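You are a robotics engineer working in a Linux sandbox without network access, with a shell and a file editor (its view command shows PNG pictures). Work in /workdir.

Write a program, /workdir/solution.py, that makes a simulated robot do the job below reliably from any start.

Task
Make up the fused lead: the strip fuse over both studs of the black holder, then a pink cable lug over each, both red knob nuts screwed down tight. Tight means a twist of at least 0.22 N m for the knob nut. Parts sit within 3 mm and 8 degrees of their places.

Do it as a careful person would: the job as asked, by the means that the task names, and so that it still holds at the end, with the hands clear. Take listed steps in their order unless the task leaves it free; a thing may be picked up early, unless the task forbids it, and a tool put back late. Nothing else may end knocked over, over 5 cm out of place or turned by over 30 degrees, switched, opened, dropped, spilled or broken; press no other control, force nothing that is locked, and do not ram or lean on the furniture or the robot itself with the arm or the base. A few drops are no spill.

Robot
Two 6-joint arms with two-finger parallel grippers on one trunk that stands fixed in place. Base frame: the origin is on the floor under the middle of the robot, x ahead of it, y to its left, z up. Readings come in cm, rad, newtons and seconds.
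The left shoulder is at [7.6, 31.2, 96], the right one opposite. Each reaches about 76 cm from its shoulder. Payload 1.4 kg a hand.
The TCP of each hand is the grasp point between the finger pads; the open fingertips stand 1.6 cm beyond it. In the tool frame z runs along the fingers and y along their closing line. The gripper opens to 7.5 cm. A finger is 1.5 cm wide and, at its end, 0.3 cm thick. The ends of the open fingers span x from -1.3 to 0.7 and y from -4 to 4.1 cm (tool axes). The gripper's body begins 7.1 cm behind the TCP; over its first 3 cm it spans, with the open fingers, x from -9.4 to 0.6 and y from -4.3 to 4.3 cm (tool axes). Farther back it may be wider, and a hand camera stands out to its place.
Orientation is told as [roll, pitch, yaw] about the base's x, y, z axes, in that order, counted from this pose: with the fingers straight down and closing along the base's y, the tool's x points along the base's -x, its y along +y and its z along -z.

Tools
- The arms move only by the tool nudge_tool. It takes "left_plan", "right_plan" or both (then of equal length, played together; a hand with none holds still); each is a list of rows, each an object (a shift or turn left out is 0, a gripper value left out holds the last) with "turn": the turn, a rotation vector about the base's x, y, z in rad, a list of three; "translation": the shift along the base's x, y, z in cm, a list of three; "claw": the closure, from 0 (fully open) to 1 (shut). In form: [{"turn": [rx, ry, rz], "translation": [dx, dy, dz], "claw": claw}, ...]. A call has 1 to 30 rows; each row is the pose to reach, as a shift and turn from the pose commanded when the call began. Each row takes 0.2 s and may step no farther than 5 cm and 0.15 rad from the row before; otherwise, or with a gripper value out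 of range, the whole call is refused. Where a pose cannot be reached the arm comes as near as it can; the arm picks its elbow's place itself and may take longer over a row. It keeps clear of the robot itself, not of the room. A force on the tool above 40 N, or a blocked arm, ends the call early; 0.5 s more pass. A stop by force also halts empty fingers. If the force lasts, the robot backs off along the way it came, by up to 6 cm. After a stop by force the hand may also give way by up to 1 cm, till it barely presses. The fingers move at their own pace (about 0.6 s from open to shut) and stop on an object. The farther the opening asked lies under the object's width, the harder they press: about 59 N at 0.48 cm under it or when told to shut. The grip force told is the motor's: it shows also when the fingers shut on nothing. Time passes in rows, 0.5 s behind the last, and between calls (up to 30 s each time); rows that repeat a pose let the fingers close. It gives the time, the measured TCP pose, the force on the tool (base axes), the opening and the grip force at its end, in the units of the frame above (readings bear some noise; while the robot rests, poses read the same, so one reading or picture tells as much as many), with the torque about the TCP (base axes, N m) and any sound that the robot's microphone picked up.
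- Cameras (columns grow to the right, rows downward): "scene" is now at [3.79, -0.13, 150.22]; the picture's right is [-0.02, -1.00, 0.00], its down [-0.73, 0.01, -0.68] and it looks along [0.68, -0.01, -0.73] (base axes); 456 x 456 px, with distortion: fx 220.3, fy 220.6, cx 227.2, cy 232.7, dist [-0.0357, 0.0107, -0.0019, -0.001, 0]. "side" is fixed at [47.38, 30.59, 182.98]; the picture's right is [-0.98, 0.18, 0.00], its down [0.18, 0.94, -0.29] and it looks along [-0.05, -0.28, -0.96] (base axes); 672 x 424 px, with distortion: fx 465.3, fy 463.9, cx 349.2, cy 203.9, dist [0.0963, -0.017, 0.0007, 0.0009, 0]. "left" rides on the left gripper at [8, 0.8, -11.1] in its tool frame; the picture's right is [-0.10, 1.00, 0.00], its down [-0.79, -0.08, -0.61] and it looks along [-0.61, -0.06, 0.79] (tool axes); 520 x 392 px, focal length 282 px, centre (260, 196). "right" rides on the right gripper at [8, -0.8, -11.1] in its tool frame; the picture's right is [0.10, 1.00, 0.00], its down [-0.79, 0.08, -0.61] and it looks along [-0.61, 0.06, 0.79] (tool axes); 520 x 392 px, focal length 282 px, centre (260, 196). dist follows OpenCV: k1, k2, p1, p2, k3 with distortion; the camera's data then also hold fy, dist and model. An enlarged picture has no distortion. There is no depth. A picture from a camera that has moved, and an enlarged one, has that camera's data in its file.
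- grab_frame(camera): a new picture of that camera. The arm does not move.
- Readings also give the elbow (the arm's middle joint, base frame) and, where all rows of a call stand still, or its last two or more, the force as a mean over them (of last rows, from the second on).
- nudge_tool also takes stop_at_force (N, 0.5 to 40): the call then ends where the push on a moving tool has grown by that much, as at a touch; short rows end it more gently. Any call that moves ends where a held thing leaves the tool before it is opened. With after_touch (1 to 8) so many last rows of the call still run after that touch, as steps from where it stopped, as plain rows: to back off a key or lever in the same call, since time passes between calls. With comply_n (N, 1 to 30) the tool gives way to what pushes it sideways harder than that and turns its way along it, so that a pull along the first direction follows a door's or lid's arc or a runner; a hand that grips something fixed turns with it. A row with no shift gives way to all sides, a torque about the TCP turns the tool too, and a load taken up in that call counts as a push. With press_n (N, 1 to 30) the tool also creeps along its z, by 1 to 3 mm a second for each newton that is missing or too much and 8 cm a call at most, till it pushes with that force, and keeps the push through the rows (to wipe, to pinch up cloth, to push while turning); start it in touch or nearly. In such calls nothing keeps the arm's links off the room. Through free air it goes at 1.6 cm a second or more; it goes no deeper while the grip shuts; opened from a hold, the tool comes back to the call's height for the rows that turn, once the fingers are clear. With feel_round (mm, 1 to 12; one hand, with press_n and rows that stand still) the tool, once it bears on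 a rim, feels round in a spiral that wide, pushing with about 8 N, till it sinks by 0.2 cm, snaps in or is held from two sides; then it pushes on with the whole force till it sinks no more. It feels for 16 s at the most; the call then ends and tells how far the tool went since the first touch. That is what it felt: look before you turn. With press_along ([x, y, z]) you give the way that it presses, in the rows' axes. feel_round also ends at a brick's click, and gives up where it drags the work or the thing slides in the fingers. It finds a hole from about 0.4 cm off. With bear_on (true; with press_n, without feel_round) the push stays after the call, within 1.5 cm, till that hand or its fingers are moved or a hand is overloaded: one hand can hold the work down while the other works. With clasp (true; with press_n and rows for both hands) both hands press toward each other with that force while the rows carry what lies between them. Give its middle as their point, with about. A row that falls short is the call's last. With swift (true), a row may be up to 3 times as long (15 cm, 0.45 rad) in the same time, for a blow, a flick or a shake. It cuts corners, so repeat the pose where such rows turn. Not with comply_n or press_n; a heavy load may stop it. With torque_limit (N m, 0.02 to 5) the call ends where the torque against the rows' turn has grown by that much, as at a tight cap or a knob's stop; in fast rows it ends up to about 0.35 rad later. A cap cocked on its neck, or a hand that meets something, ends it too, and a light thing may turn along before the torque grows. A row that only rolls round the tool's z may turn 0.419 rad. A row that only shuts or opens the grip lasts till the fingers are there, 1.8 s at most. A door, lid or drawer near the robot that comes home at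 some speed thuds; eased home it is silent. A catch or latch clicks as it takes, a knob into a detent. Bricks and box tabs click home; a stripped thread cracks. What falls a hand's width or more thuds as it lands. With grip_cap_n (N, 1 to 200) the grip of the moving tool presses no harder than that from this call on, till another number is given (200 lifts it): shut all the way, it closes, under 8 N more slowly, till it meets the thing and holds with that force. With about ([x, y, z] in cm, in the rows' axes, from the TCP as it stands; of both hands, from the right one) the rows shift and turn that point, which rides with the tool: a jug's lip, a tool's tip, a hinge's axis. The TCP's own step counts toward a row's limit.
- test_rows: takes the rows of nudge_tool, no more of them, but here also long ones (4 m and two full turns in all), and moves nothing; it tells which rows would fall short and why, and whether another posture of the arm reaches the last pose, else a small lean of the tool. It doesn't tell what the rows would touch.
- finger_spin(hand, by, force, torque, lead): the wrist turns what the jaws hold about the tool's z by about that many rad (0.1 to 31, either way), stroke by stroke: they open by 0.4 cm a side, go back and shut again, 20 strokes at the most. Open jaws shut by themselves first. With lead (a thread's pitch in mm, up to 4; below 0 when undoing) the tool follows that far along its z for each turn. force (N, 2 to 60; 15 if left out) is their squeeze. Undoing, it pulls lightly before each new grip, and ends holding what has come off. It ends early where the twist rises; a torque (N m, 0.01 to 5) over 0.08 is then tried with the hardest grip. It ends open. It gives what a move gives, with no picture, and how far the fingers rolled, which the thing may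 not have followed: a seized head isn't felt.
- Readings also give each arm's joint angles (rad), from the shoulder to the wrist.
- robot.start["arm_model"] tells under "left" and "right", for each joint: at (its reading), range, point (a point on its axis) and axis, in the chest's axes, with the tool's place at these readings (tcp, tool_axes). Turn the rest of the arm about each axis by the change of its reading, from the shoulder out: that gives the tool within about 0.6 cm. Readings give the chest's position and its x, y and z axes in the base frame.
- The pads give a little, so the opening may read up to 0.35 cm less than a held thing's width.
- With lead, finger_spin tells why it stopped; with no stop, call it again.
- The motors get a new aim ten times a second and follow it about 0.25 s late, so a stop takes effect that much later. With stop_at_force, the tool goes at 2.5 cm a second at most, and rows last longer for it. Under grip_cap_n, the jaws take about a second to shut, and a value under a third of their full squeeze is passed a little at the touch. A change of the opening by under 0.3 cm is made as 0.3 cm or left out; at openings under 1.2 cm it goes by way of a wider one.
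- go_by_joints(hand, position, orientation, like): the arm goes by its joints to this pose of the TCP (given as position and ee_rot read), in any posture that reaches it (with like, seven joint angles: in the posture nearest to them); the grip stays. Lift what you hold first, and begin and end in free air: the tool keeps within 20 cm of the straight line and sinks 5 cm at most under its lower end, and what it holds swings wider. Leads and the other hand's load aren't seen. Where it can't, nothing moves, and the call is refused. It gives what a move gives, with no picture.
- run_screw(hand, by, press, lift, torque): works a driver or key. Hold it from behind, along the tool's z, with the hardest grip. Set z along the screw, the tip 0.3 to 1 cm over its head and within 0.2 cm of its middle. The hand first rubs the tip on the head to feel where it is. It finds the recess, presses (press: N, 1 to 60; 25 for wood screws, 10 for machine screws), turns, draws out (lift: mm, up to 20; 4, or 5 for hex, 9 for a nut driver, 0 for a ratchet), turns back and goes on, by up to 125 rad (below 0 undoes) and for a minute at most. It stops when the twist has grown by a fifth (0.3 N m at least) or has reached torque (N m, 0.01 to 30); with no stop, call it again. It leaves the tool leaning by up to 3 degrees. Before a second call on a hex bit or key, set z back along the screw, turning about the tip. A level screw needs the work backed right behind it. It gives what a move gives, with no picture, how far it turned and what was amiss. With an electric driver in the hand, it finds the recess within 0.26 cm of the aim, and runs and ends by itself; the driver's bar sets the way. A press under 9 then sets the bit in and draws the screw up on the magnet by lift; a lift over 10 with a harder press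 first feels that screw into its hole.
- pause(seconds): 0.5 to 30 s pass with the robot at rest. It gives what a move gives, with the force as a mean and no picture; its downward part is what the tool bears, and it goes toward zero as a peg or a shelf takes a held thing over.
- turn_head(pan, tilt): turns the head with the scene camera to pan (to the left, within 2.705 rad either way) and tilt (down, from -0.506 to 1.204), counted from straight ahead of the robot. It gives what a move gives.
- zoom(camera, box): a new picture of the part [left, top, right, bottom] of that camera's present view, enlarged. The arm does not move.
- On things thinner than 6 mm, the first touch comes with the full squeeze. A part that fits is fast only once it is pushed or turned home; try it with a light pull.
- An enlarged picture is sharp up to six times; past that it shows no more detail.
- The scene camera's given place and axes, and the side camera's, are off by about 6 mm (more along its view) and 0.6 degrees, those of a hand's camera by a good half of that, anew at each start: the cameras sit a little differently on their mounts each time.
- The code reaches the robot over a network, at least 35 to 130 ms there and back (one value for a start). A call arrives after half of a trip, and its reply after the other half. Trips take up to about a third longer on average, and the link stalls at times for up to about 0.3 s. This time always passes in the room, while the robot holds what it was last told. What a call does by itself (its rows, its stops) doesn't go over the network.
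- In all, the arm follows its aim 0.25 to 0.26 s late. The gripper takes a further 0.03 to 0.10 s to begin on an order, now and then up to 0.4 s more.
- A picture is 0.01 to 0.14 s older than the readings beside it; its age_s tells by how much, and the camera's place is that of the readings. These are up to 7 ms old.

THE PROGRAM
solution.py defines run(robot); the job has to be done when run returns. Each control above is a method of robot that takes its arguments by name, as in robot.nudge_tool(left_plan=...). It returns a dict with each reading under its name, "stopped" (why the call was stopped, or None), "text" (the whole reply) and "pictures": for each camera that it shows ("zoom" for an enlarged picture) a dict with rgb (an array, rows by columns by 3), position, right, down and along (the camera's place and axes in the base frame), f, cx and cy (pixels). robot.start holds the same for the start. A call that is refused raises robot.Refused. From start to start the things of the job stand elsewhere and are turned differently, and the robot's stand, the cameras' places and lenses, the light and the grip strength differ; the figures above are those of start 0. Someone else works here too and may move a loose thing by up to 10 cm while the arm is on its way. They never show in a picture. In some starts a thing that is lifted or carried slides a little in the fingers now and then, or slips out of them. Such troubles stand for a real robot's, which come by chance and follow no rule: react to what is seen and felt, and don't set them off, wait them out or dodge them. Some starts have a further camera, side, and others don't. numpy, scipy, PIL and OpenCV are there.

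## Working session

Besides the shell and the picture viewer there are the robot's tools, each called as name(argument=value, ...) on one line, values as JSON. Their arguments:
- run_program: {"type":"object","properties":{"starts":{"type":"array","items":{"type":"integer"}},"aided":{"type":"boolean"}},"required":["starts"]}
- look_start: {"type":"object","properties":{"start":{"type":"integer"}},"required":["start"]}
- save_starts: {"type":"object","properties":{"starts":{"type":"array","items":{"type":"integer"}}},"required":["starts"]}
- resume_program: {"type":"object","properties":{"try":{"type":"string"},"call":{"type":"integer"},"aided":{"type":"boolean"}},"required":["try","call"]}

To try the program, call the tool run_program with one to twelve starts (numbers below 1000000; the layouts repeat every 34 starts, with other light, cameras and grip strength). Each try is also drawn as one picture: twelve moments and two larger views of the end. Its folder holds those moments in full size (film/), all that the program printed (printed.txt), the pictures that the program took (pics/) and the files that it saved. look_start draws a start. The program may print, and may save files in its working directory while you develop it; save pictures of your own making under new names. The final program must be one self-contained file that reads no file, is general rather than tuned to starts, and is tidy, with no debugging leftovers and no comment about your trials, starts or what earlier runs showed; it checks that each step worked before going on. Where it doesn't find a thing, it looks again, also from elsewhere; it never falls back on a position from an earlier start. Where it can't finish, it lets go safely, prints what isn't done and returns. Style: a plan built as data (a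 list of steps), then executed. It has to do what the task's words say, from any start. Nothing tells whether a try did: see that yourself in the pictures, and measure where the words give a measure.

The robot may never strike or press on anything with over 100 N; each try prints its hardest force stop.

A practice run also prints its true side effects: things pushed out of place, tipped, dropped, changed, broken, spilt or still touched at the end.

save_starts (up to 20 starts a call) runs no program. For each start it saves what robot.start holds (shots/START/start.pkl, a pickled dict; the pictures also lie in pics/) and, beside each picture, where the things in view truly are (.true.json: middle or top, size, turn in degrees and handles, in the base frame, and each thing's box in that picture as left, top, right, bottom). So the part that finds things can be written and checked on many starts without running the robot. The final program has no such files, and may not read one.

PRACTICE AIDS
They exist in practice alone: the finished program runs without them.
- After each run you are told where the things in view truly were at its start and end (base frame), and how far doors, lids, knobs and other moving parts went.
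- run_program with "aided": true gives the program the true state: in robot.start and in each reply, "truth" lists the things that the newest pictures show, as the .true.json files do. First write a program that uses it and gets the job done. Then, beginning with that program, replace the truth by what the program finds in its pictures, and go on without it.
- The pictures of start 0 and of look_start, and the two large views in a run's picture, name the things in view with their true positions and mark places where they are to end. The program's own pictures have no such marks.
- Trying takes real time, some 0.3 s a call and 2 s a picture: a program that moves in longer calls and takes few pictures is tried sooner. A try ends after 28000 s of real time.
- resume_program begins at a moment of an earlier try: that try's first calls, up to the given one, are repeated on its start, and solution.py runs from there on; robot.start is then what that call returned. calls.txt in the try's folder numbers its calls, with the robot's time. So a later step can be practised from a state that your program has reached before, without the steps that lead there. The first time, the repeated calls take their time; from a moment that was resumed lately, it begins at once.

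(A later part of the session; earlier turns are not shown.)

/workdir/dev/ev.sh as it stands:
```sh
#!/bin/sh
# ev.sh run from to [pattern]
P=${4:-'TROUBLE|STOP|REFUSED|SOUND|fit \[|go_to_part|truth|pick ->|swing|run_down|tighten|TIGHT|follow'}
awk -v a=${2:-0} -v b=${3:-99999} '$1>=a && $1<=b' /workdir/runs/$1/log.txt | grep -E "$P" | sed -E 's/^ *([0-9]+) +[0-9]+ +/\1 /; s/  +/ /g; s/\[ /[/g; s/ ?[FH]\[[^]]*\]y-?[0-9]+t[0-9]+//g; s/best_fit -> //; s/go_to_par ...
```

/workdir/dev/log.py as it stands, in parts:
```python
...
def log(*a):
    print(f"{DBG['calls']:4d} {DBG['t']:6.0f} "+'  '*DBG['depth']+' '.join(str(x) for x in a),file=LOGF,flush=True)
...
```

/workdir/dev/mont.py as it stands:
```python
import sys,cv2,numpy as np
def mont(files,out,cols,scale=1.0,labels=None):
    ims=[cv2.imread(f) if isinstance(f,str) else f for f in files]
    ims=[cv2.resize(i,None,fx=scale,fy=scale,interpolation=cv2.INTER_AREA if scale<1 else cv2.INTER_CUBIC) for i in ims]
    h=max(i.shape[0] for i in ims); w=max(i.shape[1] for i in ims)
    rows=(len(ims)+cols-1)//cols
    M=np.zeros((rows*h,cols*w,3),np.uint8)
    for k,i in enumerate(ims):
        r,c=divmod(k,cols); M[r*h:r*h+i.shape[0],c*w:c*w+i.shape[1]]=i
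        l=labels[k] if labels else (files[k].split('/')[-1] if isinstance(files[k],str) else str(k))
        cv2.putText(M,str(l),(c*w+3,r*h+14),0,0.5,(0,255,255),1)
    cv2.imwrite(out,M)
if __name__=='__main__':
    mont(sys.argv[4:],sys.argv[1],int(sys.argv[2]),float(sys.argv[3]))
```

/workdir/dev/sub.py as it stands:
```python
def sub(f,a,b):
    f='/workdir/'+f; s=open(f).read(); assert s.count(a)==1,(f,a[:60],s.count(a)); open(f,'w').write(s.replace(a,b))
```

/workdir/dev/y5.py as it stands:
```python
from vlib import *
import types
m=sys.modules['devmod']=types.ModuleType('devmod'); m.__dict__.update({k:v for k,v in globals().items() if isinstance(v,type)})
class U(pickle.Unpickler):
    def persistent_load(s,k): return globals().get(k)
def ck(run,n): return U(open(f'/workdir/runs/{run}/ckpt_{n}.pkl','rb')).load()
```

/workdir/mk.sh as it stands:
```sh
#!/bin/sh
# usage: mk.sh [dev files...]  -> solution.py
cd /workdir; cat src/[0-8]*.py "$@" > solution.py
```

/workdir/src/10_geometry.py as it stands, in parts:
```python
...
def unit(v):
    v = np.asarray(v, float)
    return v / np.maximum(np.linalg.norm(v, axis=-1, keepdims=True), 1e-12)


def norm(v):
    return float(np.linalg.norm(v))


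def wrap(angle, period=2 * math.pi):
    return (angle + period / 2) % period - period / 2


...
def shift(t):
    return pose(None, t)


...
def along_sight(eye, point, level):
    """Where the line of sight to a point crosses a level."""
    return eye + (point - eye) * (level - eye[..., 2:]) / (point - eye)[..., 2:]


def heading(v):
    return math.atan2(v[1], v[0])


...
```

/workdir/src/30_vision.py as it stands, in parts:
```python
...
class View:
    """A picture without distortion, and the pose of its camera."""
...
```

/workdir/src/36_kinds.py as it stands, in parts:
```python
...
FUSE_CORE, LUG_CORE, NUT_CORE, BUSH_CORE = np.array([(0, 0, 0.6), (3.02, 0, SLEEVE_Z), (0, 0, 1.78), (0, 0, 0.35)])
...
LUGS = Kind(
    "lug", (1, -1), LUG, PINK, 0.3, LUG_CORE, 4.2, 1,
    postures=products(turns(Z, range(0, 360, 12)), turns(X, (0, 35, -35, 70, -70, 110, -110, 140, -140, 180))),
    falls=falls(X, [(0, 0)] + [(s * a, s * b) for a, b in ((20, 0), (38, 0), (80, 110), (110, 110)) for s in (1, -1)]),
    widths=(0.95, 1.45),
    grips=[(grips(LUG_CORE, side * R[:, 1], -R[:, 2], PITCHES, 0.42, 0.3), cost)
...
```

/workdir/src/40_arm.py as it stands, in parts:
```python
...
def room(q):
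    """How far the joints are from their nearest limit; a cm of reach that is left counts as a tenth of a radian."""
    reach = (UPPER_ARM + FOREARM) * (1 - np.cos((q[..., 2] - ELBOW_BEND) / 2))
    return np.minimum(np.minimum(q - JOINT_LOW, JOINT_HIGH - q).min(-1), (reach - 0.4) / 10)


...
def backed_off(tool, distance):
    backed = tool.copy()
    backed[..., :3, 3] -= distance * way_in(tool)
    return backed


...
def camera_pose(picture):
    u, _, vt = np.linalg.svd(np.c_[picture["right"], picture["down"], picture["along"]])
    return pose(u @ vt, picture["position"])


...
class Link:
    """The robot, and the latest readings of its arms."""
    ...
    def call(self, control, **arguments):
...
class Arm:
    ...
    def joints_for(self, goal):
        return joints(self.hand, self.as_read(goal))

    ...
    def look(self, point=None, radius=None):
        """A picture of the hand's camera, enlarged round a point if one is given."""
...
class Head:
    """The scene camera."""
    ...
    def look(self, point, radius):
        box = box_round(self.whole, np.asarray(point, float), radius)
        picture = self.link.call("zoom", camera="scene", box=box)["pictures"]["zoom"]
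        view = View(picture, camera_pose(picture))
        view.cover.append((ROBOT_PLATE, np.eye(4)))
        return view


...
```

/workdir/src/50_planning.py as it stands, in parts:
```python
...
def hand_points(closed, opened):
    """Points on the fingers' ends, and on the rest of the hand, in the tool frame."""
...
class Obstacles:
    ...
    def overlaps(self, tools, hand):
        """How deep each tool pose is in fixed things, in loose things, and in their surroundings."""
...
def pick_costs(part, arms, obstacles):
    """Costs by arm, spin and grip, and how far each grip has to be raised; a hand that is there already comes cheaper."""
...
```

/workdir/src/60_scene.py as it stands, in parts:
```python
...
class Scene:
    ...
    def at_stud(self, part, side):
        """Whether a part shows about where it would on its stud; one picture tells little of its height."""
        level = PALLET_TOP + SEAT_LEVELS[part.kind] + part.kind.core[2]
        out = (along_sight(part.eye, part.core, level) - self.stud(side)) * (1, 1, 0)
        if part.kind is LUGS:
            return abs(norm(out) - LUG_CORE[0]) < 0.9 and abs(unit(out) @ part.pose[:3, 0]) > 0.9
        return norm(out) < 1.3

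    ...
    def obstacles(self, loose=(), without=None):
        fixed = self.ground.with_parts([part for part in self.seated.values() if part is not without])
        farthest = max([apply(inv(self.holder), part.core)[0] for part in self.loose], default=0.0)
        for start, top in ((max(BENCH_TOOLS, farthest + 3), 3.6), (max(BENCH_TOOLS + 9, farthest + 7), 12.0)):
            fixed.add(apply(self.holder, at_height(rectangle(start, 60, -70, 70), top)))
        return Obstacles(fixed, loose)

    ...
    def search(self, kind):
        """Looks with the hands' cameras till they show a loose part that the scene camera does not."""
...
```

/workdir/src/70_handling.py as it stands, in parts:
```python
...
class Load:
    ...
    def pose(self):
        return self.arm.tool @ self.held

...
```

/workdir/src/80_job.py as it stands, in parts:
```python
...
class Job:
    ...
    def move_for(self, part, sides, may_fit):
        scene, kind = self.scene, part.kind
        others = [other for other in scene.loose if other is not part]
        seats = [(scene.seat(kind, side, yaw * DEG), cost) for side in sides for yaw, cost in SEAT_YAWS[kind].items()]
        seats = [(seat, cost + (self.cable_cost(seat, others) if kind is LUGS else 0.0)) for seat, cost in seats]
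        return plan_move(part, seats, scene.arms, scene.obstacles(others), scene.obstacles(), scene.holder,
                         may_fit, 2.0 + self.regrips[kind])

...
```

```bash
cd /workdir && python3 - <<'E'
import sys; sys.path.insert(0,'dev')
from sub import sub
sub('src/60_scene.py',"""            return abs(norm(out) - LUG_CORE[0]) < 0.9 and abs(unit(out) @ part.pose[:3, 0]) > 0.9""",
"""            return abs(norm(out) - LUG_CORE[0]) < 0.9 and abs(wrap(heading(out) - heading(part.pose[:3, 0]), math.pi)) < 0.45""")
E
ls runs/033_start149/ckpt*; cat > dev/z1.py <<'E'
from y5 import *
job=ck('033_start149',116); sc=job.scene
part=sc.loose[0]; print(part.pose,part.core,part.skew)
ob=sc.obstacles([p for p in sc.loose if p is not part])
for dz in (0,1):
  if dz: part.pose=shift(along_sight(part.eye,part.core,79.7)-part.core)@part.pose; print(part.core)
  now,sh=pick_costs(part,sc.arms,ob); print('pick',now.min((1,2)))
  tools=(part.pose@LUGS.tools); hand=hand_points(LUGS.widths[1]-.4,LUGS.opening)
  fx,lo,cl=ob.overlaps(tools,hand)
  for arm in sc.arms:
    sp=np.minimum(room(arm.joints_for(tools)),room(arm.joints_for(backed_off(tools,3.5))))
    for i in np.flatnonzero((sp>0)&(tools[:,2,2]<-.55)&(fx<1.6)): print(arm.hand,i,'lean',round(np.degrees(np.arccos(-tools[i,2,2]))),'side',round(np.degrees(np.arcsin(tools[i,2,1]))),'sp',sp[i].round(2),'fx',fx[i].round(2),lo[i].round(2))
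  print(job.move_for(part,[-1],True) is not None)
E
cd dev && python3 z1.py; cd ..; python3 dev/mont.py /tmp/m1.png 2 1 runs/033_start149/d041_lug.jpg runs/033_start149/film/$(ls runs/033_start149/film | tail -1)
```

```text
runs/033_start149/ckpt_105.pkl
runs/033_start149/ckpt_116.pkl
runs/033_start149/ckpt_125.pkl
runs/033_start149/ckpt_134.pkl
runs/033_start149/ckpt_143.pkl
runs/033_start149/ckpt_152.pkl
runs/033_start149/ckpt_19.pkl
runs/033_start149/ckpt_55.pkl
[[-0.304  0.953 -0.002 56.724]
 [-0.953 -0.304  0.018  1.68 ]
 [ 0.017  0.007  1.    78.061]
 [ 0.     0.     0.     1.   ]] [55.805 -1.186 78.736] [0. 0. 0.]
pick [inf inf]
left 17 lean 33 side 12 sp 0.26 fx 1.49 1.49
left 18 lean 24 side 12 sp 0.18 fx 1.1 1.1
left 19 lean 17 side 12 sp 0.06 fx 1.25 1.25
left 27 lean 15 side -12 sp 0.06 fx 1.43 1.43
left 28 lean 12 side -12 sp 0.17 fx 1.39 1.39
left 29 lean 17 side -12 sp 0.23 fx 1.31 1.31
right 8 lean 39 side 0 sp 0.31 fx 1.2 1.2
right 24 lean 41 side -12 sp 0.71 fx 1.5 1.5
right 25 lean 31 side -12 sp 0.4 fx 1.48 1.48
right 26 lean 23 side -12 sp 0.07 fx 1.46 1.46
False
[55.066 -1.169 79.7  ]
pick [4.363 1.028]
left 16 lean 42 side 12 sp 0.37 fx 1.39 1.39
left 17 lean 33 side 12 sp 0.32 fx 0.53 0.53
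left 18 lean 24 side 12 sp 0.23 fx 0.51 0.51
left 19 lean 17 side 12 sp 0.1 fx 0.49 0.49
left 27 lean 15 side -12 sp 0.1 fx 0.46 0.46
left 28 lean 12 side -12 sp 0.21 fx 0.44 0.44
left 29 lean 17 side -12 sp 0.29 fx 0.64 0.64
left 30 lean 24 side -12 sp 0.31 fx 1.2 1.2
left 32 lean 47 side 24 sp 0.69 fx 1.58 1.58
left 33 lean 39 side 24 sp 0.73 fx 1.13 1.13
left 34 lean 32 side 24 sp 0.73 fx 1.54 1.54
left 35 lean 27 side 24 sp 0.6 fx 1.31 1.31
left 36 lean 24 side 24 sp 0.42 fx 1.2 1.2
left 42 lean 31 side -24 sp 0.1 fx 0.92 0.92
left 43 lean 26 side -24 sp 0.18 fx 1.27 1.27
left 44 lean 24 side -24 sp 0.25 fx 1.27 1.27
left 45 lean 27 side -24 sp 0.31 fx 1.44 1.44
right 8 lean 39 side 0 sp 0.36 fx 0.24 0.24
right 9 lean 29 side 0 sp 0.04 fx 0.22 0.22
right 24 lean 41 side -12 sp 0.75 fx 0.54 0.54
right 25 lean 31 side -12 sp 0.44 fx 0.52 0.52
right 26 lean 23 side -12 sp 0.11 fx 0.49 0.49
right 40 lean 45 side -24 sp 1.07 fx 1.25 1.25
right 41 lean 37 side -24 sp 0.79 fx 0.97 0.97
right 42 lean 31 side -24 sp 0.46 fx 0.92 0.92
right 43 lean 26 side -24 sp 0.1 fx 1.27 1.27
True
```

View /tmp/m1.png

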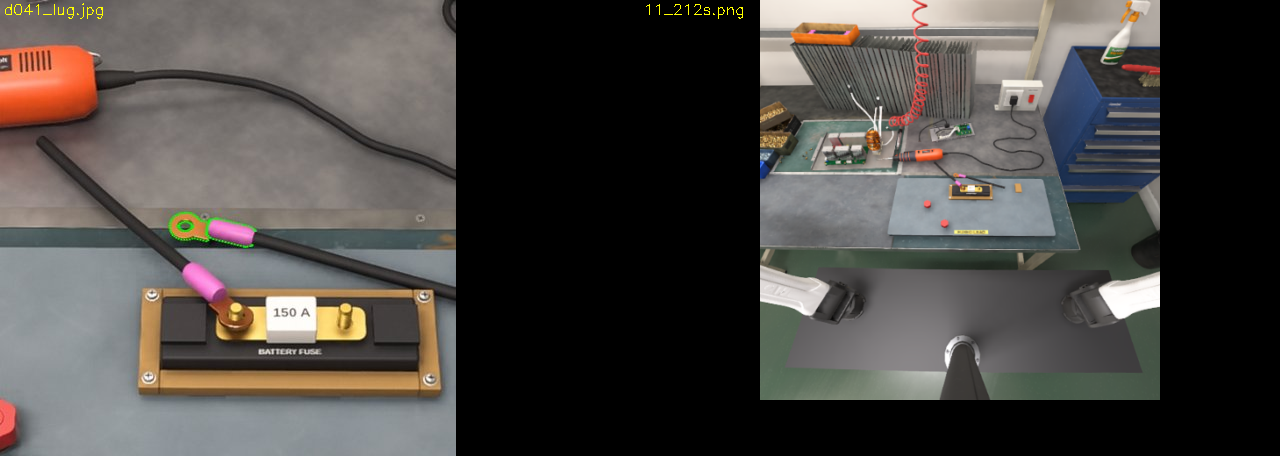

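```bash
cd /workdir && W=170 dev/ev.sh 033_start144 0 620 'TROUBLE|STOP|go_to_part|swing|follow|TIGHT|reach_for' | sed -E 's/truth.*//' | awk '$1<200 && /FIT/ || $1>=290' | cut -c1-150 | head -90
```

```text
28 fuse right from [45.4 -18.0 82.3 ] lean8 side2 x90cam FIT [43.2 1.3 83.5] lean10 side0 x90cam c0.3
68 lug left from [27.4 3.2 81.2] lean2 side-1 x29body FIT [45.5 6.5 83.6] lean0 side-0 x40body c-0.5
149 lug left from [34.8 14.0 81.6] lean1 side1 x-118cam FIT [40.9 -3.3 83.6] lean0 side-0 x-140cam c-0.4
192 nut left from [37.3 27.0 81.8] lean7 side-1 x-43cam FIT [43.0 4.6 85.9] lean9 side0 x-0cam c-0.5
378 stroke -> TIGHT gap2.5 tw 0.0 0.1 0.1 0.2 0.3 0.5 n37.5 drift[0.3 0.2 0.1]
385 swing -> 1 -129.3 nut height -0.18
385 swing_lug 132
392 reach_for -> short 0.13
394 follow -> left [48.1 0.7 83.2 ] lean20 side-7 x-37cam .. [48.6 1.4 83.2 ] lean20 side-10 x-29cam miss [0.0 0.0 -0.1] gap1.22
395 follow -> left [48.6 1.4 83.2 ] lean20 side-10 x-29cam .. [49.0 2.2 83.2 ] lean20 side-12 x-20cam miss [-0.3 -0.1 -0.4] gap1.22
396 follow -> left [49.0 2.2 83.2 ] lean20 side-12 x-20cam .. [49.3 3.0 83.2 ] lean20 side-14 x-13cam miss [-0.0 0.0 -0.3] gap1.22
397 follow -> left [49.3 3.0 83.2 ] lean20 side-14 x-13cam .. [49.5 3.9 83.2 ] lean20 side-16 x-5cam miss [0.0 0.0 -0.3] gap1.22
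398 follow -> left [49.5 3.9 83.2 ] lean20 side-16 x-5cam .. [49.6 4.8 83.2 ] lean20 side-17 x2cam miss [-0.0 0.0 -0.4] gap1.22
399 follow -> left [49.6 4.8 83.2 ] lean20 side-17 x2cam .. [49.5 5.6 83.2 ] lean20 side-19 x10cam miss [-0.0 0.1 -0.3] gap1.22
400 follow -> left [49.5 5.6 83.2 ] lean20 side-19 x10cam .. [49.4 6.5 83.2 ] lean20 side-19 x17cam miss [-0.0 0.1 -0.3] gap1.22
401 follow -> left [49.4 6.5 83.2 ] lean20 side-19 x17cam .. [49.1 7.3 83.2 ] lean20 side-20 x24cam miss [-0.1 0.1 -0.4 ] gap1.22
402 follow -> left [49.1 7.3 83.2 ] lean20 side-20 x24cam .. [48.7 8.1 83.2 ] lean20 side-20 x30body miss [-0.0 0.0 -0.2] gap1.22
403 follow -> left [48.7 8.1 83.2 ] lean20 side-20 x30body .. [48.2 8.9 83.2 ] lean20 side-20 x37body miss [0.1 -0.1 -0.1] gap1.22
404 follow -> left [48.2 8.9 83.2 ] lean20 side-20 x37body .. [47.6 9.5 83.2 ] lean20 side-19 x44body miss [0.2 -0.3 0.0] gap1.22
405 follow -> left [47.6 9.5 83.2 ] lean20 side-19 x44body .. [46.9 10.1 83.2 ] lean20 side-18 x51body miss [0.5 -0.4 0.3] gap1.22
406 follow -> left [46.9 10.1 83.2 ] lean20 side-18 x51body .. [46.2 10.5 83.2 ] lean20 side-17 x59body miss [0.7 -0.4 0.3] gap1.25
407 follow -> left [46.2 10.5 83.2 ] lean20 side-17 x59body .. [45.4 10.9 83.2 ] lean20 side-16 x66body miss [0.8 -0.3 0.3] gap1.28
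408 follow -> left [45.4 10.9 83.2 ] lean20 side-16 x66body .. [44.5 11.2 83.2 ] lean20 side-14 x74body miss [1.1 -0.5 0.5] gap1.28
409 follow -> left [44.5 11.2 83.2 ] lean20 side-14 x74body .. [43.7 11.3 83.2 ] lean20 side-12 x82body miss [1.0 -0.4 0.4] gap1.28
410 STOP nudge_tool stopped in row 4 (left hand): the held thing left the tool; the commanded pose is now the measured one []
410 TROUBLE in follow : the left arm was stopped: stopped in row 4 (left hand): the held thing left the tool; the commanded pose is now the measured o
416 swing -> 1 -70.6 nut height -0.15
427 reach_for -> short 0.08
431 swing_lug 73
437 reach_for -> short -0.19
439 follow -> left [49.4 6.9 83.2] lean10 side-9 x19body .. [49.0 7.6 83.2] lean10 side-9 x26body miss [-0.0 0.0 -0.3] gap1.22
440 follow -> left [49.0 7.6 83.2] lean10 side-9 x26body .. [48.6 8.4 83.2] lean10 side-8 x33body miss [-0.0 0.1 -0.2] gap1.22
441 follow -> left [48.6 8.4 83.2] lean10 side-8 x33body .. [48.1 9.0 83.2] lean10 side-8 x40body miss [0.0 -0. -0.3] gap1.22
442 follow -> left [48.1 9.0 83.2] lean10 side-8 x40body .. [47.5 9.6 83.2] lean10 side-7 x48body miss [0.3 -0.3 -0.1] gap1.25
443 follow -> left [47.5 9.6 83.2] lean10 side-7 x48body .. [46.9 10.1 83.2] lean10 side-6 x55body miss [0.6 -0.4 0.0] gap1.25
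444 follow -> left [46.9 10.1 83.2] lean10 side-6 x55body .. [46.2 10.5 83.2] lean10 side-5 x62body miss [0.7 -0.4 0.2] gap1.25
445 follow -> left [46.2 10.5 83.2] lean10 side-5 x62body .. [45.4 10.9 83.2] lean10 side-3 x70body miss [0.9 -0.4 0.2] gap1.22
446 follow -> left [45.4 10.9 83.2] lean10 side-3 x70body .. [44.6 11.1 83.2] lean10 side-2 x77body miss [1.0 -0.5 0.3] gap1.25
447 STOP nudge_tool stopped in row 4 (left hand): the held thing left the tool; the commanded pose is now the measured one []
447 TROUBLE in follow : the left arm was stopped: stopped in row 4 (left hand): the held thing left the tool; the commanded pose is now the measured o
453 swing -> 1 -72.9 nut height -0.18
464 reach_for -> short -0.02
468 swing_lug 76
469 STOP nudge_tool None [('right hand out of reach, approached as far as the arm can', 'row 28 (row 28: the arm would meet the other arm; short by 0.
469 TROUBLE in swing_lug : the right arm was stopped: right hand out of reach, approached as far as the arm can
476 swing -> 1 -73.7 nut height -0.16
487 reach_for -> short -0.11
491 swing_lug 77
497 reach_for -> short -0.05
499 follow -> left [49.5 6.8 83.1] lean30 side-29 x12body .. [49.2 7.6 83.1] lean30 side-28 x18body miss [-0.0 0.2 -0.3] gap1.28
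500 follow -> left [49.2 7.6 83.1] lean30 side-28 x18body .. [48.8 8.4 83.1] lean30 side-26 x25body miss [0. 0.2 -0.2] gap1.28
501 follow -> left [48.8 8.4 83.1] lean30 side-26 x25body .. [48.3 9.1 83.1] lean30 side-24 x31body miss [0.0 0.2 -0.3] gap1.28
502 follow -> left [48.3 9.1 83.1] lean30 side-24 x31body .. [47.7 9.7 83.1] lean30 side-22 x38body miss [0.0 0.3 -0.4] gap1.28
503 follow -> left [47.7 9.7 83.1] lean30 side-22 x38body .. [47.0 10.3 83.1] lean30 side-19 x46body miss [-0.0 0.1 -0.3] gap1.28
504 follow -> left [47.0 10.3 83.1] lean30 side-19 x46body .. [46.3 10.7 83.1] lean30 side-15 x55body miss [0.0 0.2 -0.4] gap1.28
505 follow -> left [46.3 10.7 83.1] lean30 side-15 x55body .. [45.5 11.1 83.1] lean30 side-11 x64body miss [0.0 0.2 -0.3] gap1.28
506 follow -> left [45.5 11.1 83.1] lean30 side-11 x64body .. [44.6 11.3 83.1] lean30 side-7 x73body miss [-0.1 0.2 -0.2] gap1.28
507 follow -> left [44.6 11.3 83.1] lean30 side-7 x73body .. [43.8 11.5 83.1] lean30 side-3 x83body miss [-0.1 0.1 -0.2] gap1.28
508 follow -> left [43.8 11.5 83.1] lean30 side-3 x83body .. [42.9 11.5 83.1] lean30 side2 x93body miss [-0.0 0.2 -0.3] gap1.28
512 swing -> 1 -70.6 nut height -0.15
523 reach_for -> short -0.04
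527 swing_lug 73
533 reach_for -> short 0.12
535 follow -> left [49.4 7.1 83.1] lean30 side-29 x15body .. [49.0 7.9 83.1] lean30 side-27 x21body miss [-0.0 0.1 -0.2] gap1.25
536 follow -> left [49.0 7.9 83.1] lean30 side-27 x21body .. [48.6 8.6 83.1] lean30 side-26 x27body miss [-0.0 0.1 -0.3 ] gap1.25
537 follow -> left [48.6 8.6 83.1] lean30 side-26 x27body .. [48.1 9.3 83.1] lean30 side-23 x33body miss [-0.0 0.2 -0.2] gap1.25
538 follow -> left [48.1 9.3 83.1] lean30 side-23 x33body .. [47.5 9.9 83.1] lean30 side-21 x40body miss [-0.0 0.1 -0.2] gap1.25
539 follow -> left [47.5 9.9 83.1] lean30 side-21 x40body .. [46.9 10.4 83.1] lean30 side-18 x48body miss [-0.1 0.3 -0.1] gap1.25
540 follow -> left [46.9 10.4 83.1] lean30 side-18 x48body .. [46.1 10.8 83.1] lean30 side-15 x56body miss [-0.0 0.1 -0.2] gap1.25
541 follow -> left [46.1 10.8 83.1] lean30 side-15 x56body .. [45.4 11.1 83.1] lean30 side-11 x65body miss [0.1 0.0 -0.1] gap1.25
542 follow -> left [45.4 11.1 83.1] lean30 side-11 x65body .. [44.6 11.3 83.1] lean30 side-7 x74body miss [-0.0 0.0 -0.2] gap1.25
543 follow -> left [44.6 11.3 83.1] lean30 side-7 x74body .. [43.7 11.5 83.1] lean30 side-3 x84body miss [-0.0 0.0 -0.1] gap1.25
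544 follow -> left [43.7 11.5 83.1] lean30 side-3 x84body .. [42.9 11.5 83.1] lean30 side2 x94body miss [-0.1 -0.0 -0.1] gap1.25
548 swing -> 1 -71.9 nut height -0.12
559 reach_for -> short 0.13
563 swing_lug 75
567 reach_for -> short 0.11
569 follow -> left [49.4 7.0 83.1] lean30 side-29 x14body .. [49.1 7.8 83.1] lean30 side-28 x20body miss [-0.1 0.4 -0.2] gap1.18
570 follow -> left [49.1 7.8 83.1] lean30 side-28 x20body .. [48.7 8.5 83.1] lean30 side-26 x26body miss [0.0 0.3 -0.3] gap1.18
571 follow -> left [48.7 8.5 83.1] lean30 side-26 x26body .. [48.2 9.2 83.1] lean30 side-24 x33body miss [-0.0 0.1 -0.3] gap1.18
572 follow -> left [48.2 9.2 83.1] lean30 side-24 x33body .. [47.6 9.8 83.1] lean30 side-21 x40body miss [-0. 0.2 -0.4] gap1.18
573 follow -> left [47.6 9.8 83.1] lean30 side-21 x40body .. [46.9 10.3 83.1] lean30 side-18 x47body miss [-0.0 0.2 -0.3] gap1.18
574 follow -> left [46.9 10.3 83.1] lean30 side-18 x47body .. [46.2 10.8 83.1] lean30 side-15 x56body miss [-0. 0.2 -0.4] gap1.18
575 follow -> left [46.2 10.8 83.1] lean30 side-15 x56body .. [45.4 11.1 83.1] lean30 side-11 x64body miss [-0.1 0.1 -0.4] gap1.18
576 follow -> left [45.4 11.1 83.1] lean30 side-11 x64body .. [44.6 11.3 83.1] lean30 side-7 x74body miss [-0.1 0.1 -0.3] gap1.18
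577 follow -> left [44.6 11.3 83.1] lean30 side-7 x74body .. [43.8 11.5 83.1] lean30 side-3 x84body miss [-0.1 0. -0.3] gap1.18
578 follow -> left [43.8 11.5 83.1] lean30 side-3 x84body .. [42.9 11.5 83.1] lean30 side2 x94body miss [-0.1 0.1 -0.3] gap1.18
582 swing -> 1 -71.8 nut height -0.11
591 reach_for -> short 0.01
595 swing_lug 75
```

```bash
cd /workdir && for r in 144 154; do W=170 dev/ev.sh 033_start$r 250 1200 'swing ->|truth|TROUBLE|STOP' | awk '{print}' | cut -c1-150 | head -34; done; grep -n 'meet the other' runs/03[13]_start*/log.txt | cut -c1-260;  grep -h 'out of reach' runs/033_start*/log.txt | grep STOP| cut -c90-330
```

```text
273 truth L[44.0,6.0,82.4]y35t20 L[41.1,-2.2,82.4]y-139t12 N[42.5,5.0,84.1]y120t0 N[42.5,-1.1,84.1]y-80t0
273 swing -> -1 -52.3 nut height 0.52
279 truth L[44.0,6.0,82.4]y35t20 L[41.1,-2.2,82.4]y-139t12 N[42.5,5.0,84.1]y120t0 N[42.5,-1.1,84.1]y-80t0
385 truth L[43.8,4.0,82.5]y-39t0 L[41.1,-2.2,82.5]y-139t14 N[42.5,5.1,83.4]y-151t0 N[42.5,-1.0,84.1]y-80t0
385 swing -> 1 -129.3 nut height -0.18
410 STOP nudge_tool stopped in row 4 (left hand): the held thing left the tool; the commanded pose is now the measured one []
410 TROUBLE in follow : the left arm was stopped: stopped in row 4 (left hand): the held thing left the tool; the commanded pose is now the measured o
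416 truth L[44.2,5.6,82.5]y19t0 L[41.1,-2.1,82.5]y-139t14 N[42.5,5.0,83.4]y-152t0 N[42.5,-1.1,84.1]y-80t0
416 swing -> 1 -70.6 nut height -0.15
447 STOP nudge_tool stopped in row 4 (left hand): the held thing left the tool; the commanded pose is now the measured one []
447 TROUBLE in follow : the left arm was stopped: stopped in row 4 (left hand): the held thing left the tool; the commanded pose is now the measured o
453 truth L[44.1,5.5,82.5]y16t1 L[41.1,-2.1,82.5]y-139t14 N[42.5,5.1,83.4]y-91t0 N[42.5,-1.0,84.1]y-80t0
453 swing -> 1 -72.9 nut height -0.18
469 STOP nudge_tool None [('right hand out of reach, approached as far as the arm can', 'row 28 (row 28: the arm would meet the other arm; short by 0.
469 TROUBLE in swing_lug : the right arm was stopped: right hand out of reach, approached as far as the arm can
476 truth L[44.1,5.5,82.5]y16t2 L[41.1,-2.1,82.5]y-139t14 N[42.5,5.1,83.4]y-30t0 N[42.5,-1.0,84.1]y-80t0
476 swing -> 1 -73.7 nut height -0.16
512 truth L[44.1,5.6,82.5]y18t2 L[41.1,-2.1,82.5]y-139t14 N[42.5,5.1,83.4]y26t0 N[42.5,-1.0,84.1]y-80t0
512 swing -> 1 -70.6 nut height -0.15
548 truth L[44.1,5.6,82.5]y17t3 L[41.1,-2.1,82.5]y-139t14 N[42.5,5.1,83.5]y86t0 N[42.5,-1.0,84.1]y-80t0
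548 swing -> 1 -71.9 nut height -0.12
582 truth L[44.1,5.6,82.5]y17t4 L[41.0,-2.1,82.5]y-139t14 N[42.5,5.1,83.5]y146t0 N[42.5,-1.0,84.1]y-80t0
582 swing -> 1 -71.8 nut height -0.11
616 truth L[44.1,5.5,82.5]y17t4 L[41.0,-2.1,82.4]y-139t14 N[42.5,5.1,83.5]y-156t0 N[42.5,-1.0,84.1]y-80t0
616 swing -> 1 -72.6 nut height -0.09
652 truth L[44.1,5.5,82.5]y17t5 L[41.0,-2.1,82.4]y-139t14 N[42.5,5.1,83.5]y-96t0 N[42.5,-1.0,84.1]y-80t0
652 swing -> 1 -72.7 nut height -0.07
686 truth L[44.1,5.6,82.4]y17t5 L[41.0,-2.1,82.4]y-139t14 N[42.5,5.1,83.6]y-36t0 N[42.5,-1.0,84.1]y-80t0
686 swing -> 1 -71.8 nut height -0.05
720 truth L[44.1,5.7,82.4]y23t6 L[41.0,-2.1,82.4]y-139t14 N[42.5,5.1,83.6]y24t0 N[42.5,-1.0,84.1]y-80t0
720 swing -> 1 -66.0 nut height -0.01
734 STOP nudge_tool None [('right hand out of reach, approached as far as the arm can', 'row 27 (row 27: the arm would meet the other arm; short by 1.
734 TROUBLE in swing_lug : the right arm was stopped: right hand out of reach, approached as far as the arm can
736 STOP nudge_tool None [('left hand out of reach, approached as far as the arm can', 'row 1 (row 1: the arm would meet the other arm; short by 0.5 c
250 truth L[39.0,6.1,82.4]y36t18 L[39.0,-2.1,82.4]y-40t17 N[37.5,5.1,84.1]y-80t0 N[24.9,20.0,80.6]y28t180
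278 truth L[39.0,6.1,82.4]y36t18 L[39.0,-2.1,82.4]y-40t17 N[37.5,5.1,84.1]y-80t0 N[29.6,19.2,80.6]y131t63
326 truth L[39.0,6.1,82.4]y36t18 L[39.0,-2.1,82.4]y-40t17 N[37.5,5.1,84.1]y-80t0 N[37.5,-1.0,84.1]y88t0
326 swing -> -1 49.3 nut height 0.61
333 truth L[39.0,6.1,82.4]y36t18 L[39.0,-2.1,82.4]y-40t17 N[37.5,5.1,84.1]y-80t0 N[37.5,-1.0,84.1]y88t0
438 truth L[38.8,4.0,82.5]y-39t0 L[39.0,-2.1,82.4]y-40t19 N[37.5,5.1,83.4]y7t0 N[37.5,-1.0,84.1]y88t0
438 swing -> 1 -129.2 nut height -0.16
479 truth L[39.1,5.7,82.5]y23t1 L[39.0,-2.1,82.4]y-40t19 N[37.5,5.0,83.4]y65t0 N[37.5,-1.1,84.1]y88t0
479 swing -> 1 -66.5 nut height -0.14
498 STOP nudge_tool None [('left hand out of reach, approached as far as the arm can', 'row 18 (row 18: the arm would meet the other arm; short by 1.5
498 TROUBLE in __enter__ : the left arm was stopped: left hand out of reach, approached as far as the arm can
506 truth L[38.8,6.2,82.5]y38t1 L[39.0,-2.1,82.4]y-40t19 N[37.5,5.0,83.4]y65t0 N[37.5,-1.1,84.1]y88t0
506 swing -> 1 -49.7 nut height -0.14
522 STOP nudge_tool stopped in row 4 (left hand): the held thing left the tool; the commanded pose is now the measured one []
522 TROUBLE in follow : the left arm was stopped: stopped in row 4 (left hand): the held thing left the tool; the commanded pose is now the measured o
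528 truth L[37.5,6.8,82.6]y90t1 L[39.0,-2.1,82.4]y-40t19 N[37.5,5.0,83.4]y65t0 N[37.5,-1.1,84.1]y88t0
528 swing -> 1 -0.6 nut height -0.13
535 truth L[37.5,6.8,82.6]y90t1 L[39.0,-2.1,82.4]y-40t19 N[37.5,5.0,83.4]y65t0 N[37.5,-1.1,84.1]y88t0
645 truth L[37.6,6.7,82.5]y88t1 L[38.8,-2.2,82.5]y-42t0 N[37.5,5.0,83.4]y65t0 N[37.5,-1.1,83.4]y163t0
645 swing -> -1 47.2 nut height -0.12
662 truth L[37.6,6.7,82.5]y87t1 L[37.7,-2.8,82.5]y-84t0 N[37.5,5.0,83.4]y65t0 N[37.5,-1.1,83.4]y163t0
662 swing -> -1 6.3 nut height -0.21
674 truth L[37.6,6.7,82.5]y87t1 L[37.5,-2.8,82.5]y-90t0 N[37.5,5.0,83.4]y65t0 N[37.5,-1.1,83.4]y163t0
674 swing -> -1 -0.3 nut height -0.20
675 truth L[37.6,6.7,82.5]y87t1 L[37.5,-2.8,82.5]y-90t0 N[37.5,5.0,83.4]y65t0 N[37.5,-1.1,83.4]y163t0
675 swing -> 1 -2.1 nut height -0.16
699 truth L[39.2,5.2,82.5]y6t0 L[37.5,-2.8,82.5]y-90t0 N[37.5,5.0,83.4]y-50t0 N[37.5,-1.1,83.4]y162t0
699 swing -> 1 -83.2 nut height -0.17
705 truth L[39.2,5.2,82.5]y6t0 L[37.5,-2.8,82.5]y-90t0 N[37.5,5.0,83.4]y-50t0 N[37.5,-1.1,83.4]y162t0
723 truth L[39.2,5.2,82.5]y6t0 L[37.6,-2.8,82.5]y-90t0 N[37.5,5.0,83.4]y-1t0 N[37.5,-1.1,83.4]y163t0
723 swing -> 1 -83.8 nut height -0.17
737 STOP nudge_tool None [('right hand out of reach, approached as far as the arm can', 'row 27 (row 27: the arm would meet the other arm; short by 1.
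737 TROUBLE in swing_lug : the right arm was stopped: right hand out of reach, approached as far as the arm can
739 STOP nudge_tool None [('left hand out of reach, approached as far as the arm can', 'row 2 (row 2: the arm would meet the other arm; short by 0.5 c
runs/033_start144/log.txt:408: 469    958     STOP nudge_tool None [('right hand out of reach, approached as far as the arm can', 'row 28 (row 28: the arm would meet the other arm; short by 0.5 cm and 0.0 rad)')]
runs/033_start144/log.txt:634: 734   1483     STOP nudge_tool None [('right hand out of reach, approached as far as the arm can', 'row 27 (row 27: the arm would meet the other arm; short by 1.8 cm and 0.035 rad)')]
runs/033_start144/log.txt:637: 736   1485   STOP nudge_tool None [('left hand out of reach, approached as far as the arm can', 'row 1 (row 1: the arm would meet the other arm; short by 0.5 cm and 0.0 rad)')]
runs/033_start144/log.txt:638: 737   1486   STOP nudge_tool None [('left hand out of reach, approached as far as the arm can', 'row 1 (row 1: the arm would meet the other arm; short by 2.6 cm and 0.0 rad)')]
runs/033_start154/log.txt:447: 498   1003     STOP nudge_tool None [('left hand out of reach, approached as far as the arm can', 'row 18 (row 18: the arm would meet the other arm; short by 1.5 cm and 0.0 rad)')]
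runs/033_start154/log.txt:629: 737   1604     STOP nudge_tool None [('right hand out of reach, approached as far as the arm can', 'row 27 (row 27: the arm would meet the other arm; short by 1.3 cm and 0.017 rad)')]
runs/033_start154/log.txt:632: 739   1606   STOP nudge_tool None [('left hand out of reach, approached as far as the arm can', 'row 2 (row 2: the arm would meet the other arm; short by 0.5 cm and 0.0 rad)')]
runs/033_start154/log.txt:633: 740   1607   STOP nudge_tool None [('left hand out of reach, approached as far as the arm can', 'row 1 (row 1: the arm would meet the other arm; short by 3.1 cm and 0.0 rad)')]
runs/033_start163/log.txt:411: 470    930     STOP nudge_tool None [('left hand out of reach, approached as far as the arm can', 'row 2 (row 2: the arm would meet the other arm; short by 1.6 cm and 0.052 rad)')]
 arm can', 'row 28 (row 28: the arm would meet the other arm; short by 0.5 cm and 0.0 rad)')]
 arm can', 'row 27 (row 27: the arm would meet the other arm; short by 1.8 cm and 0.035 rad)')]
m can', 'row 1 (row 1: the arm would meet the other arm; short by 0.5 cm and 0.0 rad)')]
m can', 'row 1 (row 1: the arm would meet the other arm; short by 2.6 cm and 0.0 rad)')]
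arm can', 'row 18 (row 18: the arm would meet the other arm; short by 1.5 cm and 0.0 rad)')]
 arm can', 'row 27 (row 27: the arm would meet the other arm; short by 1.3 cm and 0.017 rad)')]
m can', 'row 2 (row 2: the arm would meet the other arm; short by 0.5 cm and 0.0 rad)')]
m can', 'row 1 (row 1: the arm would meet the other arm; short by 3.1 cm and 0.0 rad)')]
arm can', 'row 2 (row 2: the arm would meet the other arm; short by 1.6 cm and 0.052 rad)')]
```

```bash
cd /workdir && cat src/25_parts.py; grep -E 'best_fit.* lug' runs/033_start144/log.txt | awk '$1>=380 && $1<520 {print $1,$5}'; grep -E 'best_fit.* lug' runs/033_start154/log.txt | awk '$1>=380 && $1<620 {print $1,$5}'
```

```text
# ---------------------------------------------------------------- the things of the job

STUD_Y, STUD_RADIUS, STUD_TOP, PAD_TOP = 3.05, 0.386, 3.87, 2.25
FRAME = (3.41, 8.54, 0.77)           # half widths and height of the wooden frame round the holder
HOLE_RADIUS = 0.455
FUSE_TAB, FUSE_BODY = 0.136, (1.16, 1.4, -0.115, 1.18)
LUG_RING, LUG_TAB = 0.977, 0.244
SLEEVE_RADIUS, SLEEVE_SPAN, SLEEVE_Z = 0.645, (1.573, 4.465), 0.625
CABLE_RADIUS, CABLE_LENGTH = 0.46, 16.5
KNOB_RADIUS, KNOB_LOBE, KNOB_SPAN, BUSH_RADIUS = 1.31, 0.066, (1.16, 2.4), 0.787


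def holder_shape():
    """Origin on the pallet between the studs, y along the holder."""
    shape = Shape()
    shape.solid(prism(rectangle(-FRAME[0], FRAME[0], -FRAME[1], FRAME[1]), 0, FRAME[2]), WARM, step=0.4)
    shape.edges(prism(rectangle(-2.22, 2.22, -7.3, 7.3), 0, FRAME[2]), hole=True, step=0.4, skip=(0,))
    body = [at_height(rectangle(d - 2.25, 2.25 - d, d - 7.3, 7.3 - d), z)
            for d, z in ((0, 0), (0, 1.4), (0.225, 1.925), (0.75, 2.15))]
    shape.solid(body, DARK, creases=False, step=0.4)
    stud = [(STUD_RADIUS, PAD_TOP), (STUD_RADIUS, STUD_TOP - 0.14), (STUD_RADIUS - 0.14, STUD_TOP)]
    for side in (-1, 1):
        shape.solid(lathe([(1.094, 2.15), (1.094, PAD_TOP)], 0, side * STUD_Y), WARM, creases=False)
        shape.solid(lathe(stud, 0, side * STUD_Y, 24), WARM, creases=False, skip=(0,))
        shape.solid(prism(rectangle(-1.3, 1.3, *sorted([side * 4.73, side * 7.25])), 2.15, 2.44),
                    DARK, creases=False, step=0.4, skip=(0,))
    return shape


def fuse_shape():
    """Origin in the middle of the strip's underside, y along the strip."""
    shape, holes = Shape(), [(0, side * STUD_Y, HOLE_RADIUS) for side in (-1, 1)]
    shape.solid(prism(rectangle(-1.1, 1.1, -4.24, 4.24, 0.53), 0, FUSE_TAB), WARM, holes, creases=False)
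    for x, y, radius in holes:
        shape.edges(prism(circle(radius, x, y, 24), 0, FUSE_TAB), WARM, hole=True, creases=False)
    wide, long, low, high = FUSE_BODY
    body = [at_height(rectangle(d - wide, wide - d, d - long, long - d), z)
            for d, z in ((0, low), (0, high - 0.1), (0.1, high))]
    return shape.solid(body, LIGHT, creases=False)


def along_lug(profile, n=32):
    return lathe(profile, n=n)[..., [2, 0, 1]] + SLEEVE_Z * Z


def lug_shape():
    """Origin in the middle of the ring's underside, x toward the cable."""
    shape, (start, end), neck = Shape(), SLEEVE_SPAN, 0.635
    opening = math.asin(neck / LUG_RING)
    arc = np.linspace(opening, 2 * math.pi - opening, 28)
    outline = np.r_[LUG_RING * np.c_[np.cos(arc), np.sin(arc)], [(start + 0.1, -neck), (start + 0.1, neck)]]
    shape.edges(prism(outline, 0, LUG_TAB), WARM, creases=False)
    shape.edges(prism(circle(HOLE_RADIUS, n=24), 0, LUG_TAB), WARM, hole=True, creases=False)
    shape.block(prism(circle(LUG_RING), 0, LUG_TAB), WARM, [(0, 0, HOLE_RADIUS)])
    shape.block(prism(rectangle(0.6, start + 0.1, -neck, neck), 0, LUG_TAB), WARM)
    sleeve = [(0.49, start), (SLEEVE_RADIUS, start + 0.35), (SLEEVE_RADIUS, end - 0.35), (0.49, end)]
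    shape.solid(along_lug(sleeve), PINK, creases=False)
    return shape.block(along_lug([(CABLE_RADIUS, end), (CABLE_RADIUS, end + 3)], 12))


def nut_shape():
    """Origin in the middle of the bush's underside, x toward a lobe of the knob."""
    shape, (low, high) = Shape(), KNOB_SPAN
    outline = circle(1, n=60) * (KNOB_RADIUS + KNOB_LOBE * np.cos(np.arange(60) * math.pi / 5))[:, None]
    shape.edges(prism(outline, low, high), RED).block(prism(outline[::5] * 0.99, low, high), RED)
    shape.solid(lathe([(BUSH_RADIUS - 0.06, 0), (BUSH_RADIUS, 0.06), (BUSH_RADIUS, low)]),
                WARM, creases=False, skip=(2,))
    shape.edges(prism(circle(0.425, n=24), 0, low), hole=True, skip=(1,))
    return shape.edges(prism(circle(0.625, n=24), high - 0.3, high), hole=True, skip=(0,))


FINGER_FRONT, FINGER_TIP = 0.56, 1.64
FINGER_SECTIONS = (    # z, back edge, inner face, outer face
    (FINGER_TIP, -0.5, 0, 0.277), (0.4, -1.69, 0, 0.5), (-1.09, -2.99, 0.08, 0.766),
    (-3.0, -5.09, 0.276, 1.566), (-4.9, -9.0, 0.6, 2.4))


def finger_rings(side, gap):
    return [at_height(rectangle(back, FINGER_FRONT, *sorted(side * (gap / 2 + np.array(faces)))), z)
            for z, back, *faces in FINGER_SECTIONS]


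def fingers_shape(gap):
    """Both fingers in the tool frame; only their ends give edges."""
    shape = Shape()
    for side in (-1, 1):
        rings = finger_rings(side, gap)
        shape.edges(rings[:4], DARK, creases=False, step=0.25, skip=(1, 2, 3))
        for pair in zip(rings, rings[1:]):
            shape.block(pair)
    return shape.block(prism(rectangle(-9.4, FINGER_FRONT, -5.5, 5.5), -10, -7.1))


STRAIGHT_CABLE = (SLEEVE_SPAN[1] + np.arange(CABLE_LENGTH))[:, None] * X + SLEEVE_Z * Z
HOLDER, FUSE, LUG, NUT = holder_shape(), fuse_shape(), lug_shape(), nut_shape()


385 d116
416 d119
453 d124
476 d128
512 d134
438 d144
479 d149
506 d152
528 d155
531 d157
532 d159
533 d160
534 d161
534 d162
535 d163
535 d164
```

```bash
cd /workdir && cat > dev/z2.py <<'E'
import re,glob,sys
for d in sorted(sum((glob.glob(f'/workdir/runs/{p}_start*') for p in sys.argv[1:]),[])):
    out={1:[], -1:[]}; step=''
    for l in open(d+'/log.txt'):
        m=re.match(r'\s*\d+\s+\d+ (fit|run_down|straighten|tighten) \[(.*)\]',l)
        if m:
            step=m[1]; 
            if step=='run_down': out[int(m[2])].append('R')
            if step=='tighten': first=True
        m=re.search(r'swing -> (-?1) (\S+)',l)
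        if m:
            if step=='tighten':
                if first: first=False; continue
                out[int(m[1])].append('T')
            out[int(m[1])].append(f'{float(m[2]):.0f}')
    print(d[-12:],'L:',' '.join(out[1])[:60].ljust(60),'R:',' '.join(out[-1])[:60])
E
python3 dev/z2.py 029 031 033; ls runs/033_start144/film; python3 dev/mont.py /tmp/m1.png 3 1 runs/033_start144/d119_lug.jpg runs/033_start144/film/04_*  runs/033_start144/film/06_*
```

```text
029_start102 L: -48 R -56 3 T 4                                              R: -65 R R -126 -59 -2 T -3
029_start103 L: -49 R -110 8 -2                                              R: -87 R -130
029_start104 L: 53 R 48 5 -2 T -1                                            R: -18 R -129 -10 4 4 4 1 T -1
29_start1060 L: -49                                                          R: 44
29_start1064 L: 50                                                           R: 
29_start1066 L: -48                                                          R: -98
29_start1068 L: 53                                                           R: -52
029_start107 L: -48 R -114 -2 T -3                                           R: 50 R 47 -5 -2 T -2
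29_start1070 L: -50                                                          R: -56
29_start1076 L: 54                                                           R: -55
29_start1083 L:                                                              R: 
29_start1087 L: -47                                                          R: 48
031_start137 L: -46 R -108 9 -2                                              R: -77 R R R -130 -7 2
031_start139 L: 53 R 48 43 2 T 2                                             R: -55 R -128 -9 1 T -1
031_start143 L: -47 R -112 -6 8 2 T -0                                       R: 48 R 47 -4 -2 T -1
031_start146 L: 49                                                           R: 
031_start155 L: -58 R R R -122 -0 T -1                                       R: -54 R -128 -5 -2 T -4
031_start156 L: -48 R -110 1 T 0                                             R: -54 R -128 -6 -0 T -1
031_start157 L: -65 R -114 8 -4 2 T -0                                       R: 50 R 48 43 3 T 2
031_start161 L: -48 R -109 -13 -5 -2 T -4                                    R: -54 R -127 -10 4 4 3 T 2
031_start162 L: -47 R R -109 -11 -1 T -2                                     R: -54 R -128 -11 -1 T -2
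031_start164 L: -49 R -51 -3 T -2                                            R: 49 R 48 -1 T -1
031_start165 L: -78 R -130 2 T 2                                             R: 49 R 50 7 1 T 1
031_start168 L: -48 R -114 -11 -1 T -2                                       R: 49 R 48 3 T 4
033_start140 L: -53 R -116 2 T 1                                             R: -56 R R -130 -12 -4 1 T 0
033_start144 L: -52 R -129 -71 -73 -74 -71 -72 -72 -73 -73 -72 -66 -52 -51 - R: -52 R R -128 -7 0 T -2
033_start145 L: -48 R -111 -8 -5 -2 T -3                                     R: 49 R 47 -2 T -2
033_start147 L: 55 R 50 8 0 T 2                                              R: 48 R 47 2 T 2
033_start149 L:                                                              R: 
033_start151 L: -65 R -109 -109 3 T 5                                        R: -66 R R -129 -12 -2 T -3
033_start153 L: 54 R 49 47 4 -0 T 4                                          R: -56 R -129 -8 1 T -2
033_start154 L: -51 R -129 -66 -50 -1 T -83 R -84 -84 12 2 T -90 R -91 -83 - R: 49 R 47 6 -0 T -2
033_start159 L: -49 R -111 -1 T -2                                           R: 50 R 48 16 2 T 2
033_start160 L: -50 R -111 -1 T -2                                           R: 49 R 48 3 T 3
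033_start163 L: -43 R -72 -49 -46 7 -3 T -0                                  R: 44 R 54 50 54 2 T 3
033_start180 L:                                                              R: 
00_0s.png
01_63s.png
02_138s.png
03_215s.png
04_338s.png
05_519s.png
06_797s.png
07_983s.png
08_1214s.png
09_1501s.png
10_1954s.png
11_2386s.png
```

View /tmp/m1.png

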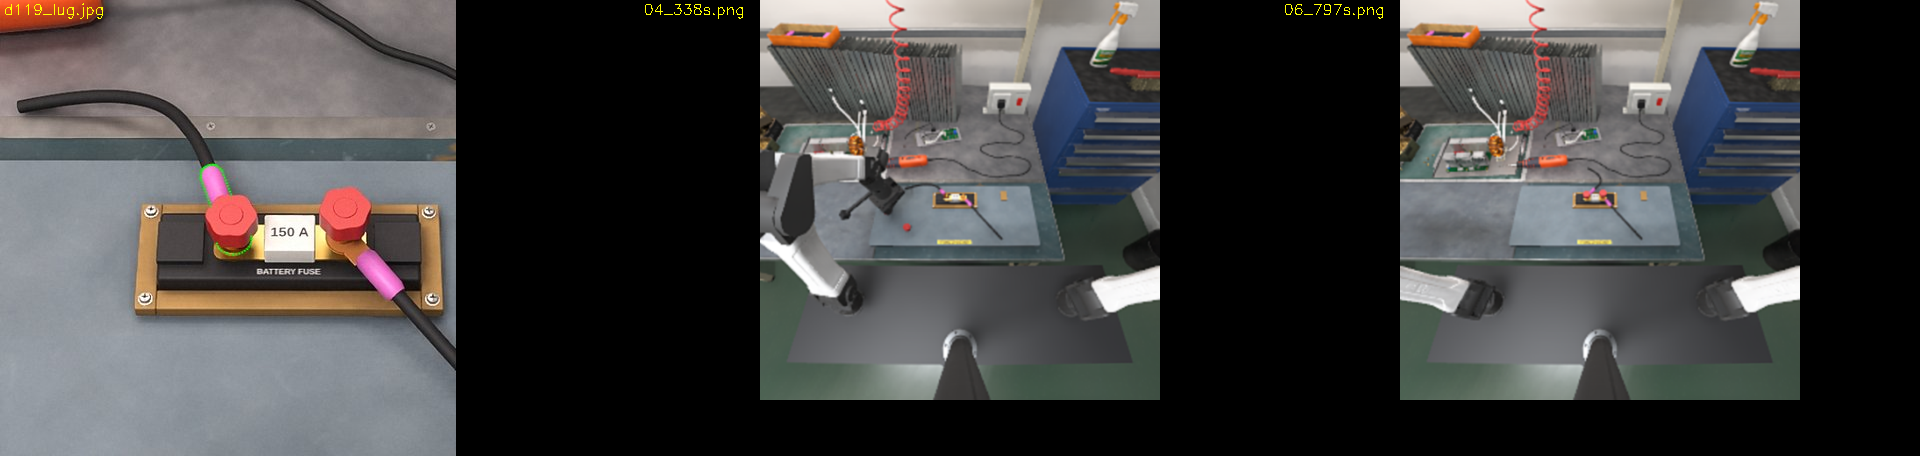

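```bash
cd /workdir && cat > dev/peek.py <<'E'

def run(robot):
    link=Link(robot); head=Head(link)
    picture = link.call("grab_frame", camera="scene")["pictures"]["scene"]; head.whole = View(picture, camera_pose(picture))
    cv2.imwrite('a.jpg',head.look((47,12,80),20).rgb[...,::-1])
    cv2.imwrite('b.jpg',robot.grab_frame(camera='left')['pictures']['left']['rgb'][...,::-1])
    with suppress(Exception): cv2.imwrite('c.jpg',robot.grab_frame(camera='side')['pictures']['side']['rgb'][...,::-1])
E
./mk.sh dev/peek.py; W=170 dev/ev.sh 033_start154 675 700 'choose|stroke|best_fit|reach_for|find_holder'; python3 dev/mont.py /tmp/m1.png 4 1 runs/033_start154/d{144,149,155}_lug.jpg $(grep -E 'best_fit.* lug' runs/033_start154/log.txt | awk '$1==699 {print "runs/033_start154/"$5"_lug.jpg"}')
```

```text
675 d175 nut [37.1 5.4 82.0] y3 t0 tr0.7 ERR[-0.0 0.0 -0.1] true y65 t0
675 d176 lug [37.2 5.4 81.9] y88 t0 tr0.8 ERR[-0.0 0.0 0.0] true y87 t1
675 choose_grip -> left [37.1 5.5 85.2] lean4 side0 x-60cam
677 find_holder -> d177 m0.6 shown71 d[0.0 0.2 -0.1] [0.3 -0.4 -0.0]
682 d178 nut [37.1 5.4 82.1] y5 t1 tr0.8 ERR[0.0 -0.0 -0.0] true y65 t0
684 reach_for -> short 0.09
688 stroke -> gap2.7 tw 0.1 0.0 0.1 0.0 n36.2 drift[0. 0. 0.]
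693 stroke -> TIGHT gap2.5 tw 0.1 0.0 0.0 0.1 0.2 0.4 n37.2 drift[0.0 -0.0 0.1]
699 d179 nut [37.1 5.5 82.0] y13 t0 tr0.7 ERR[-0. 0.0 -0.1] true y-50 t0
699 d180 lug [37.2 5.4 81.9] y7 t0 tr0.8 ERR[0.0 0.0 0.0] true y6 t0
```

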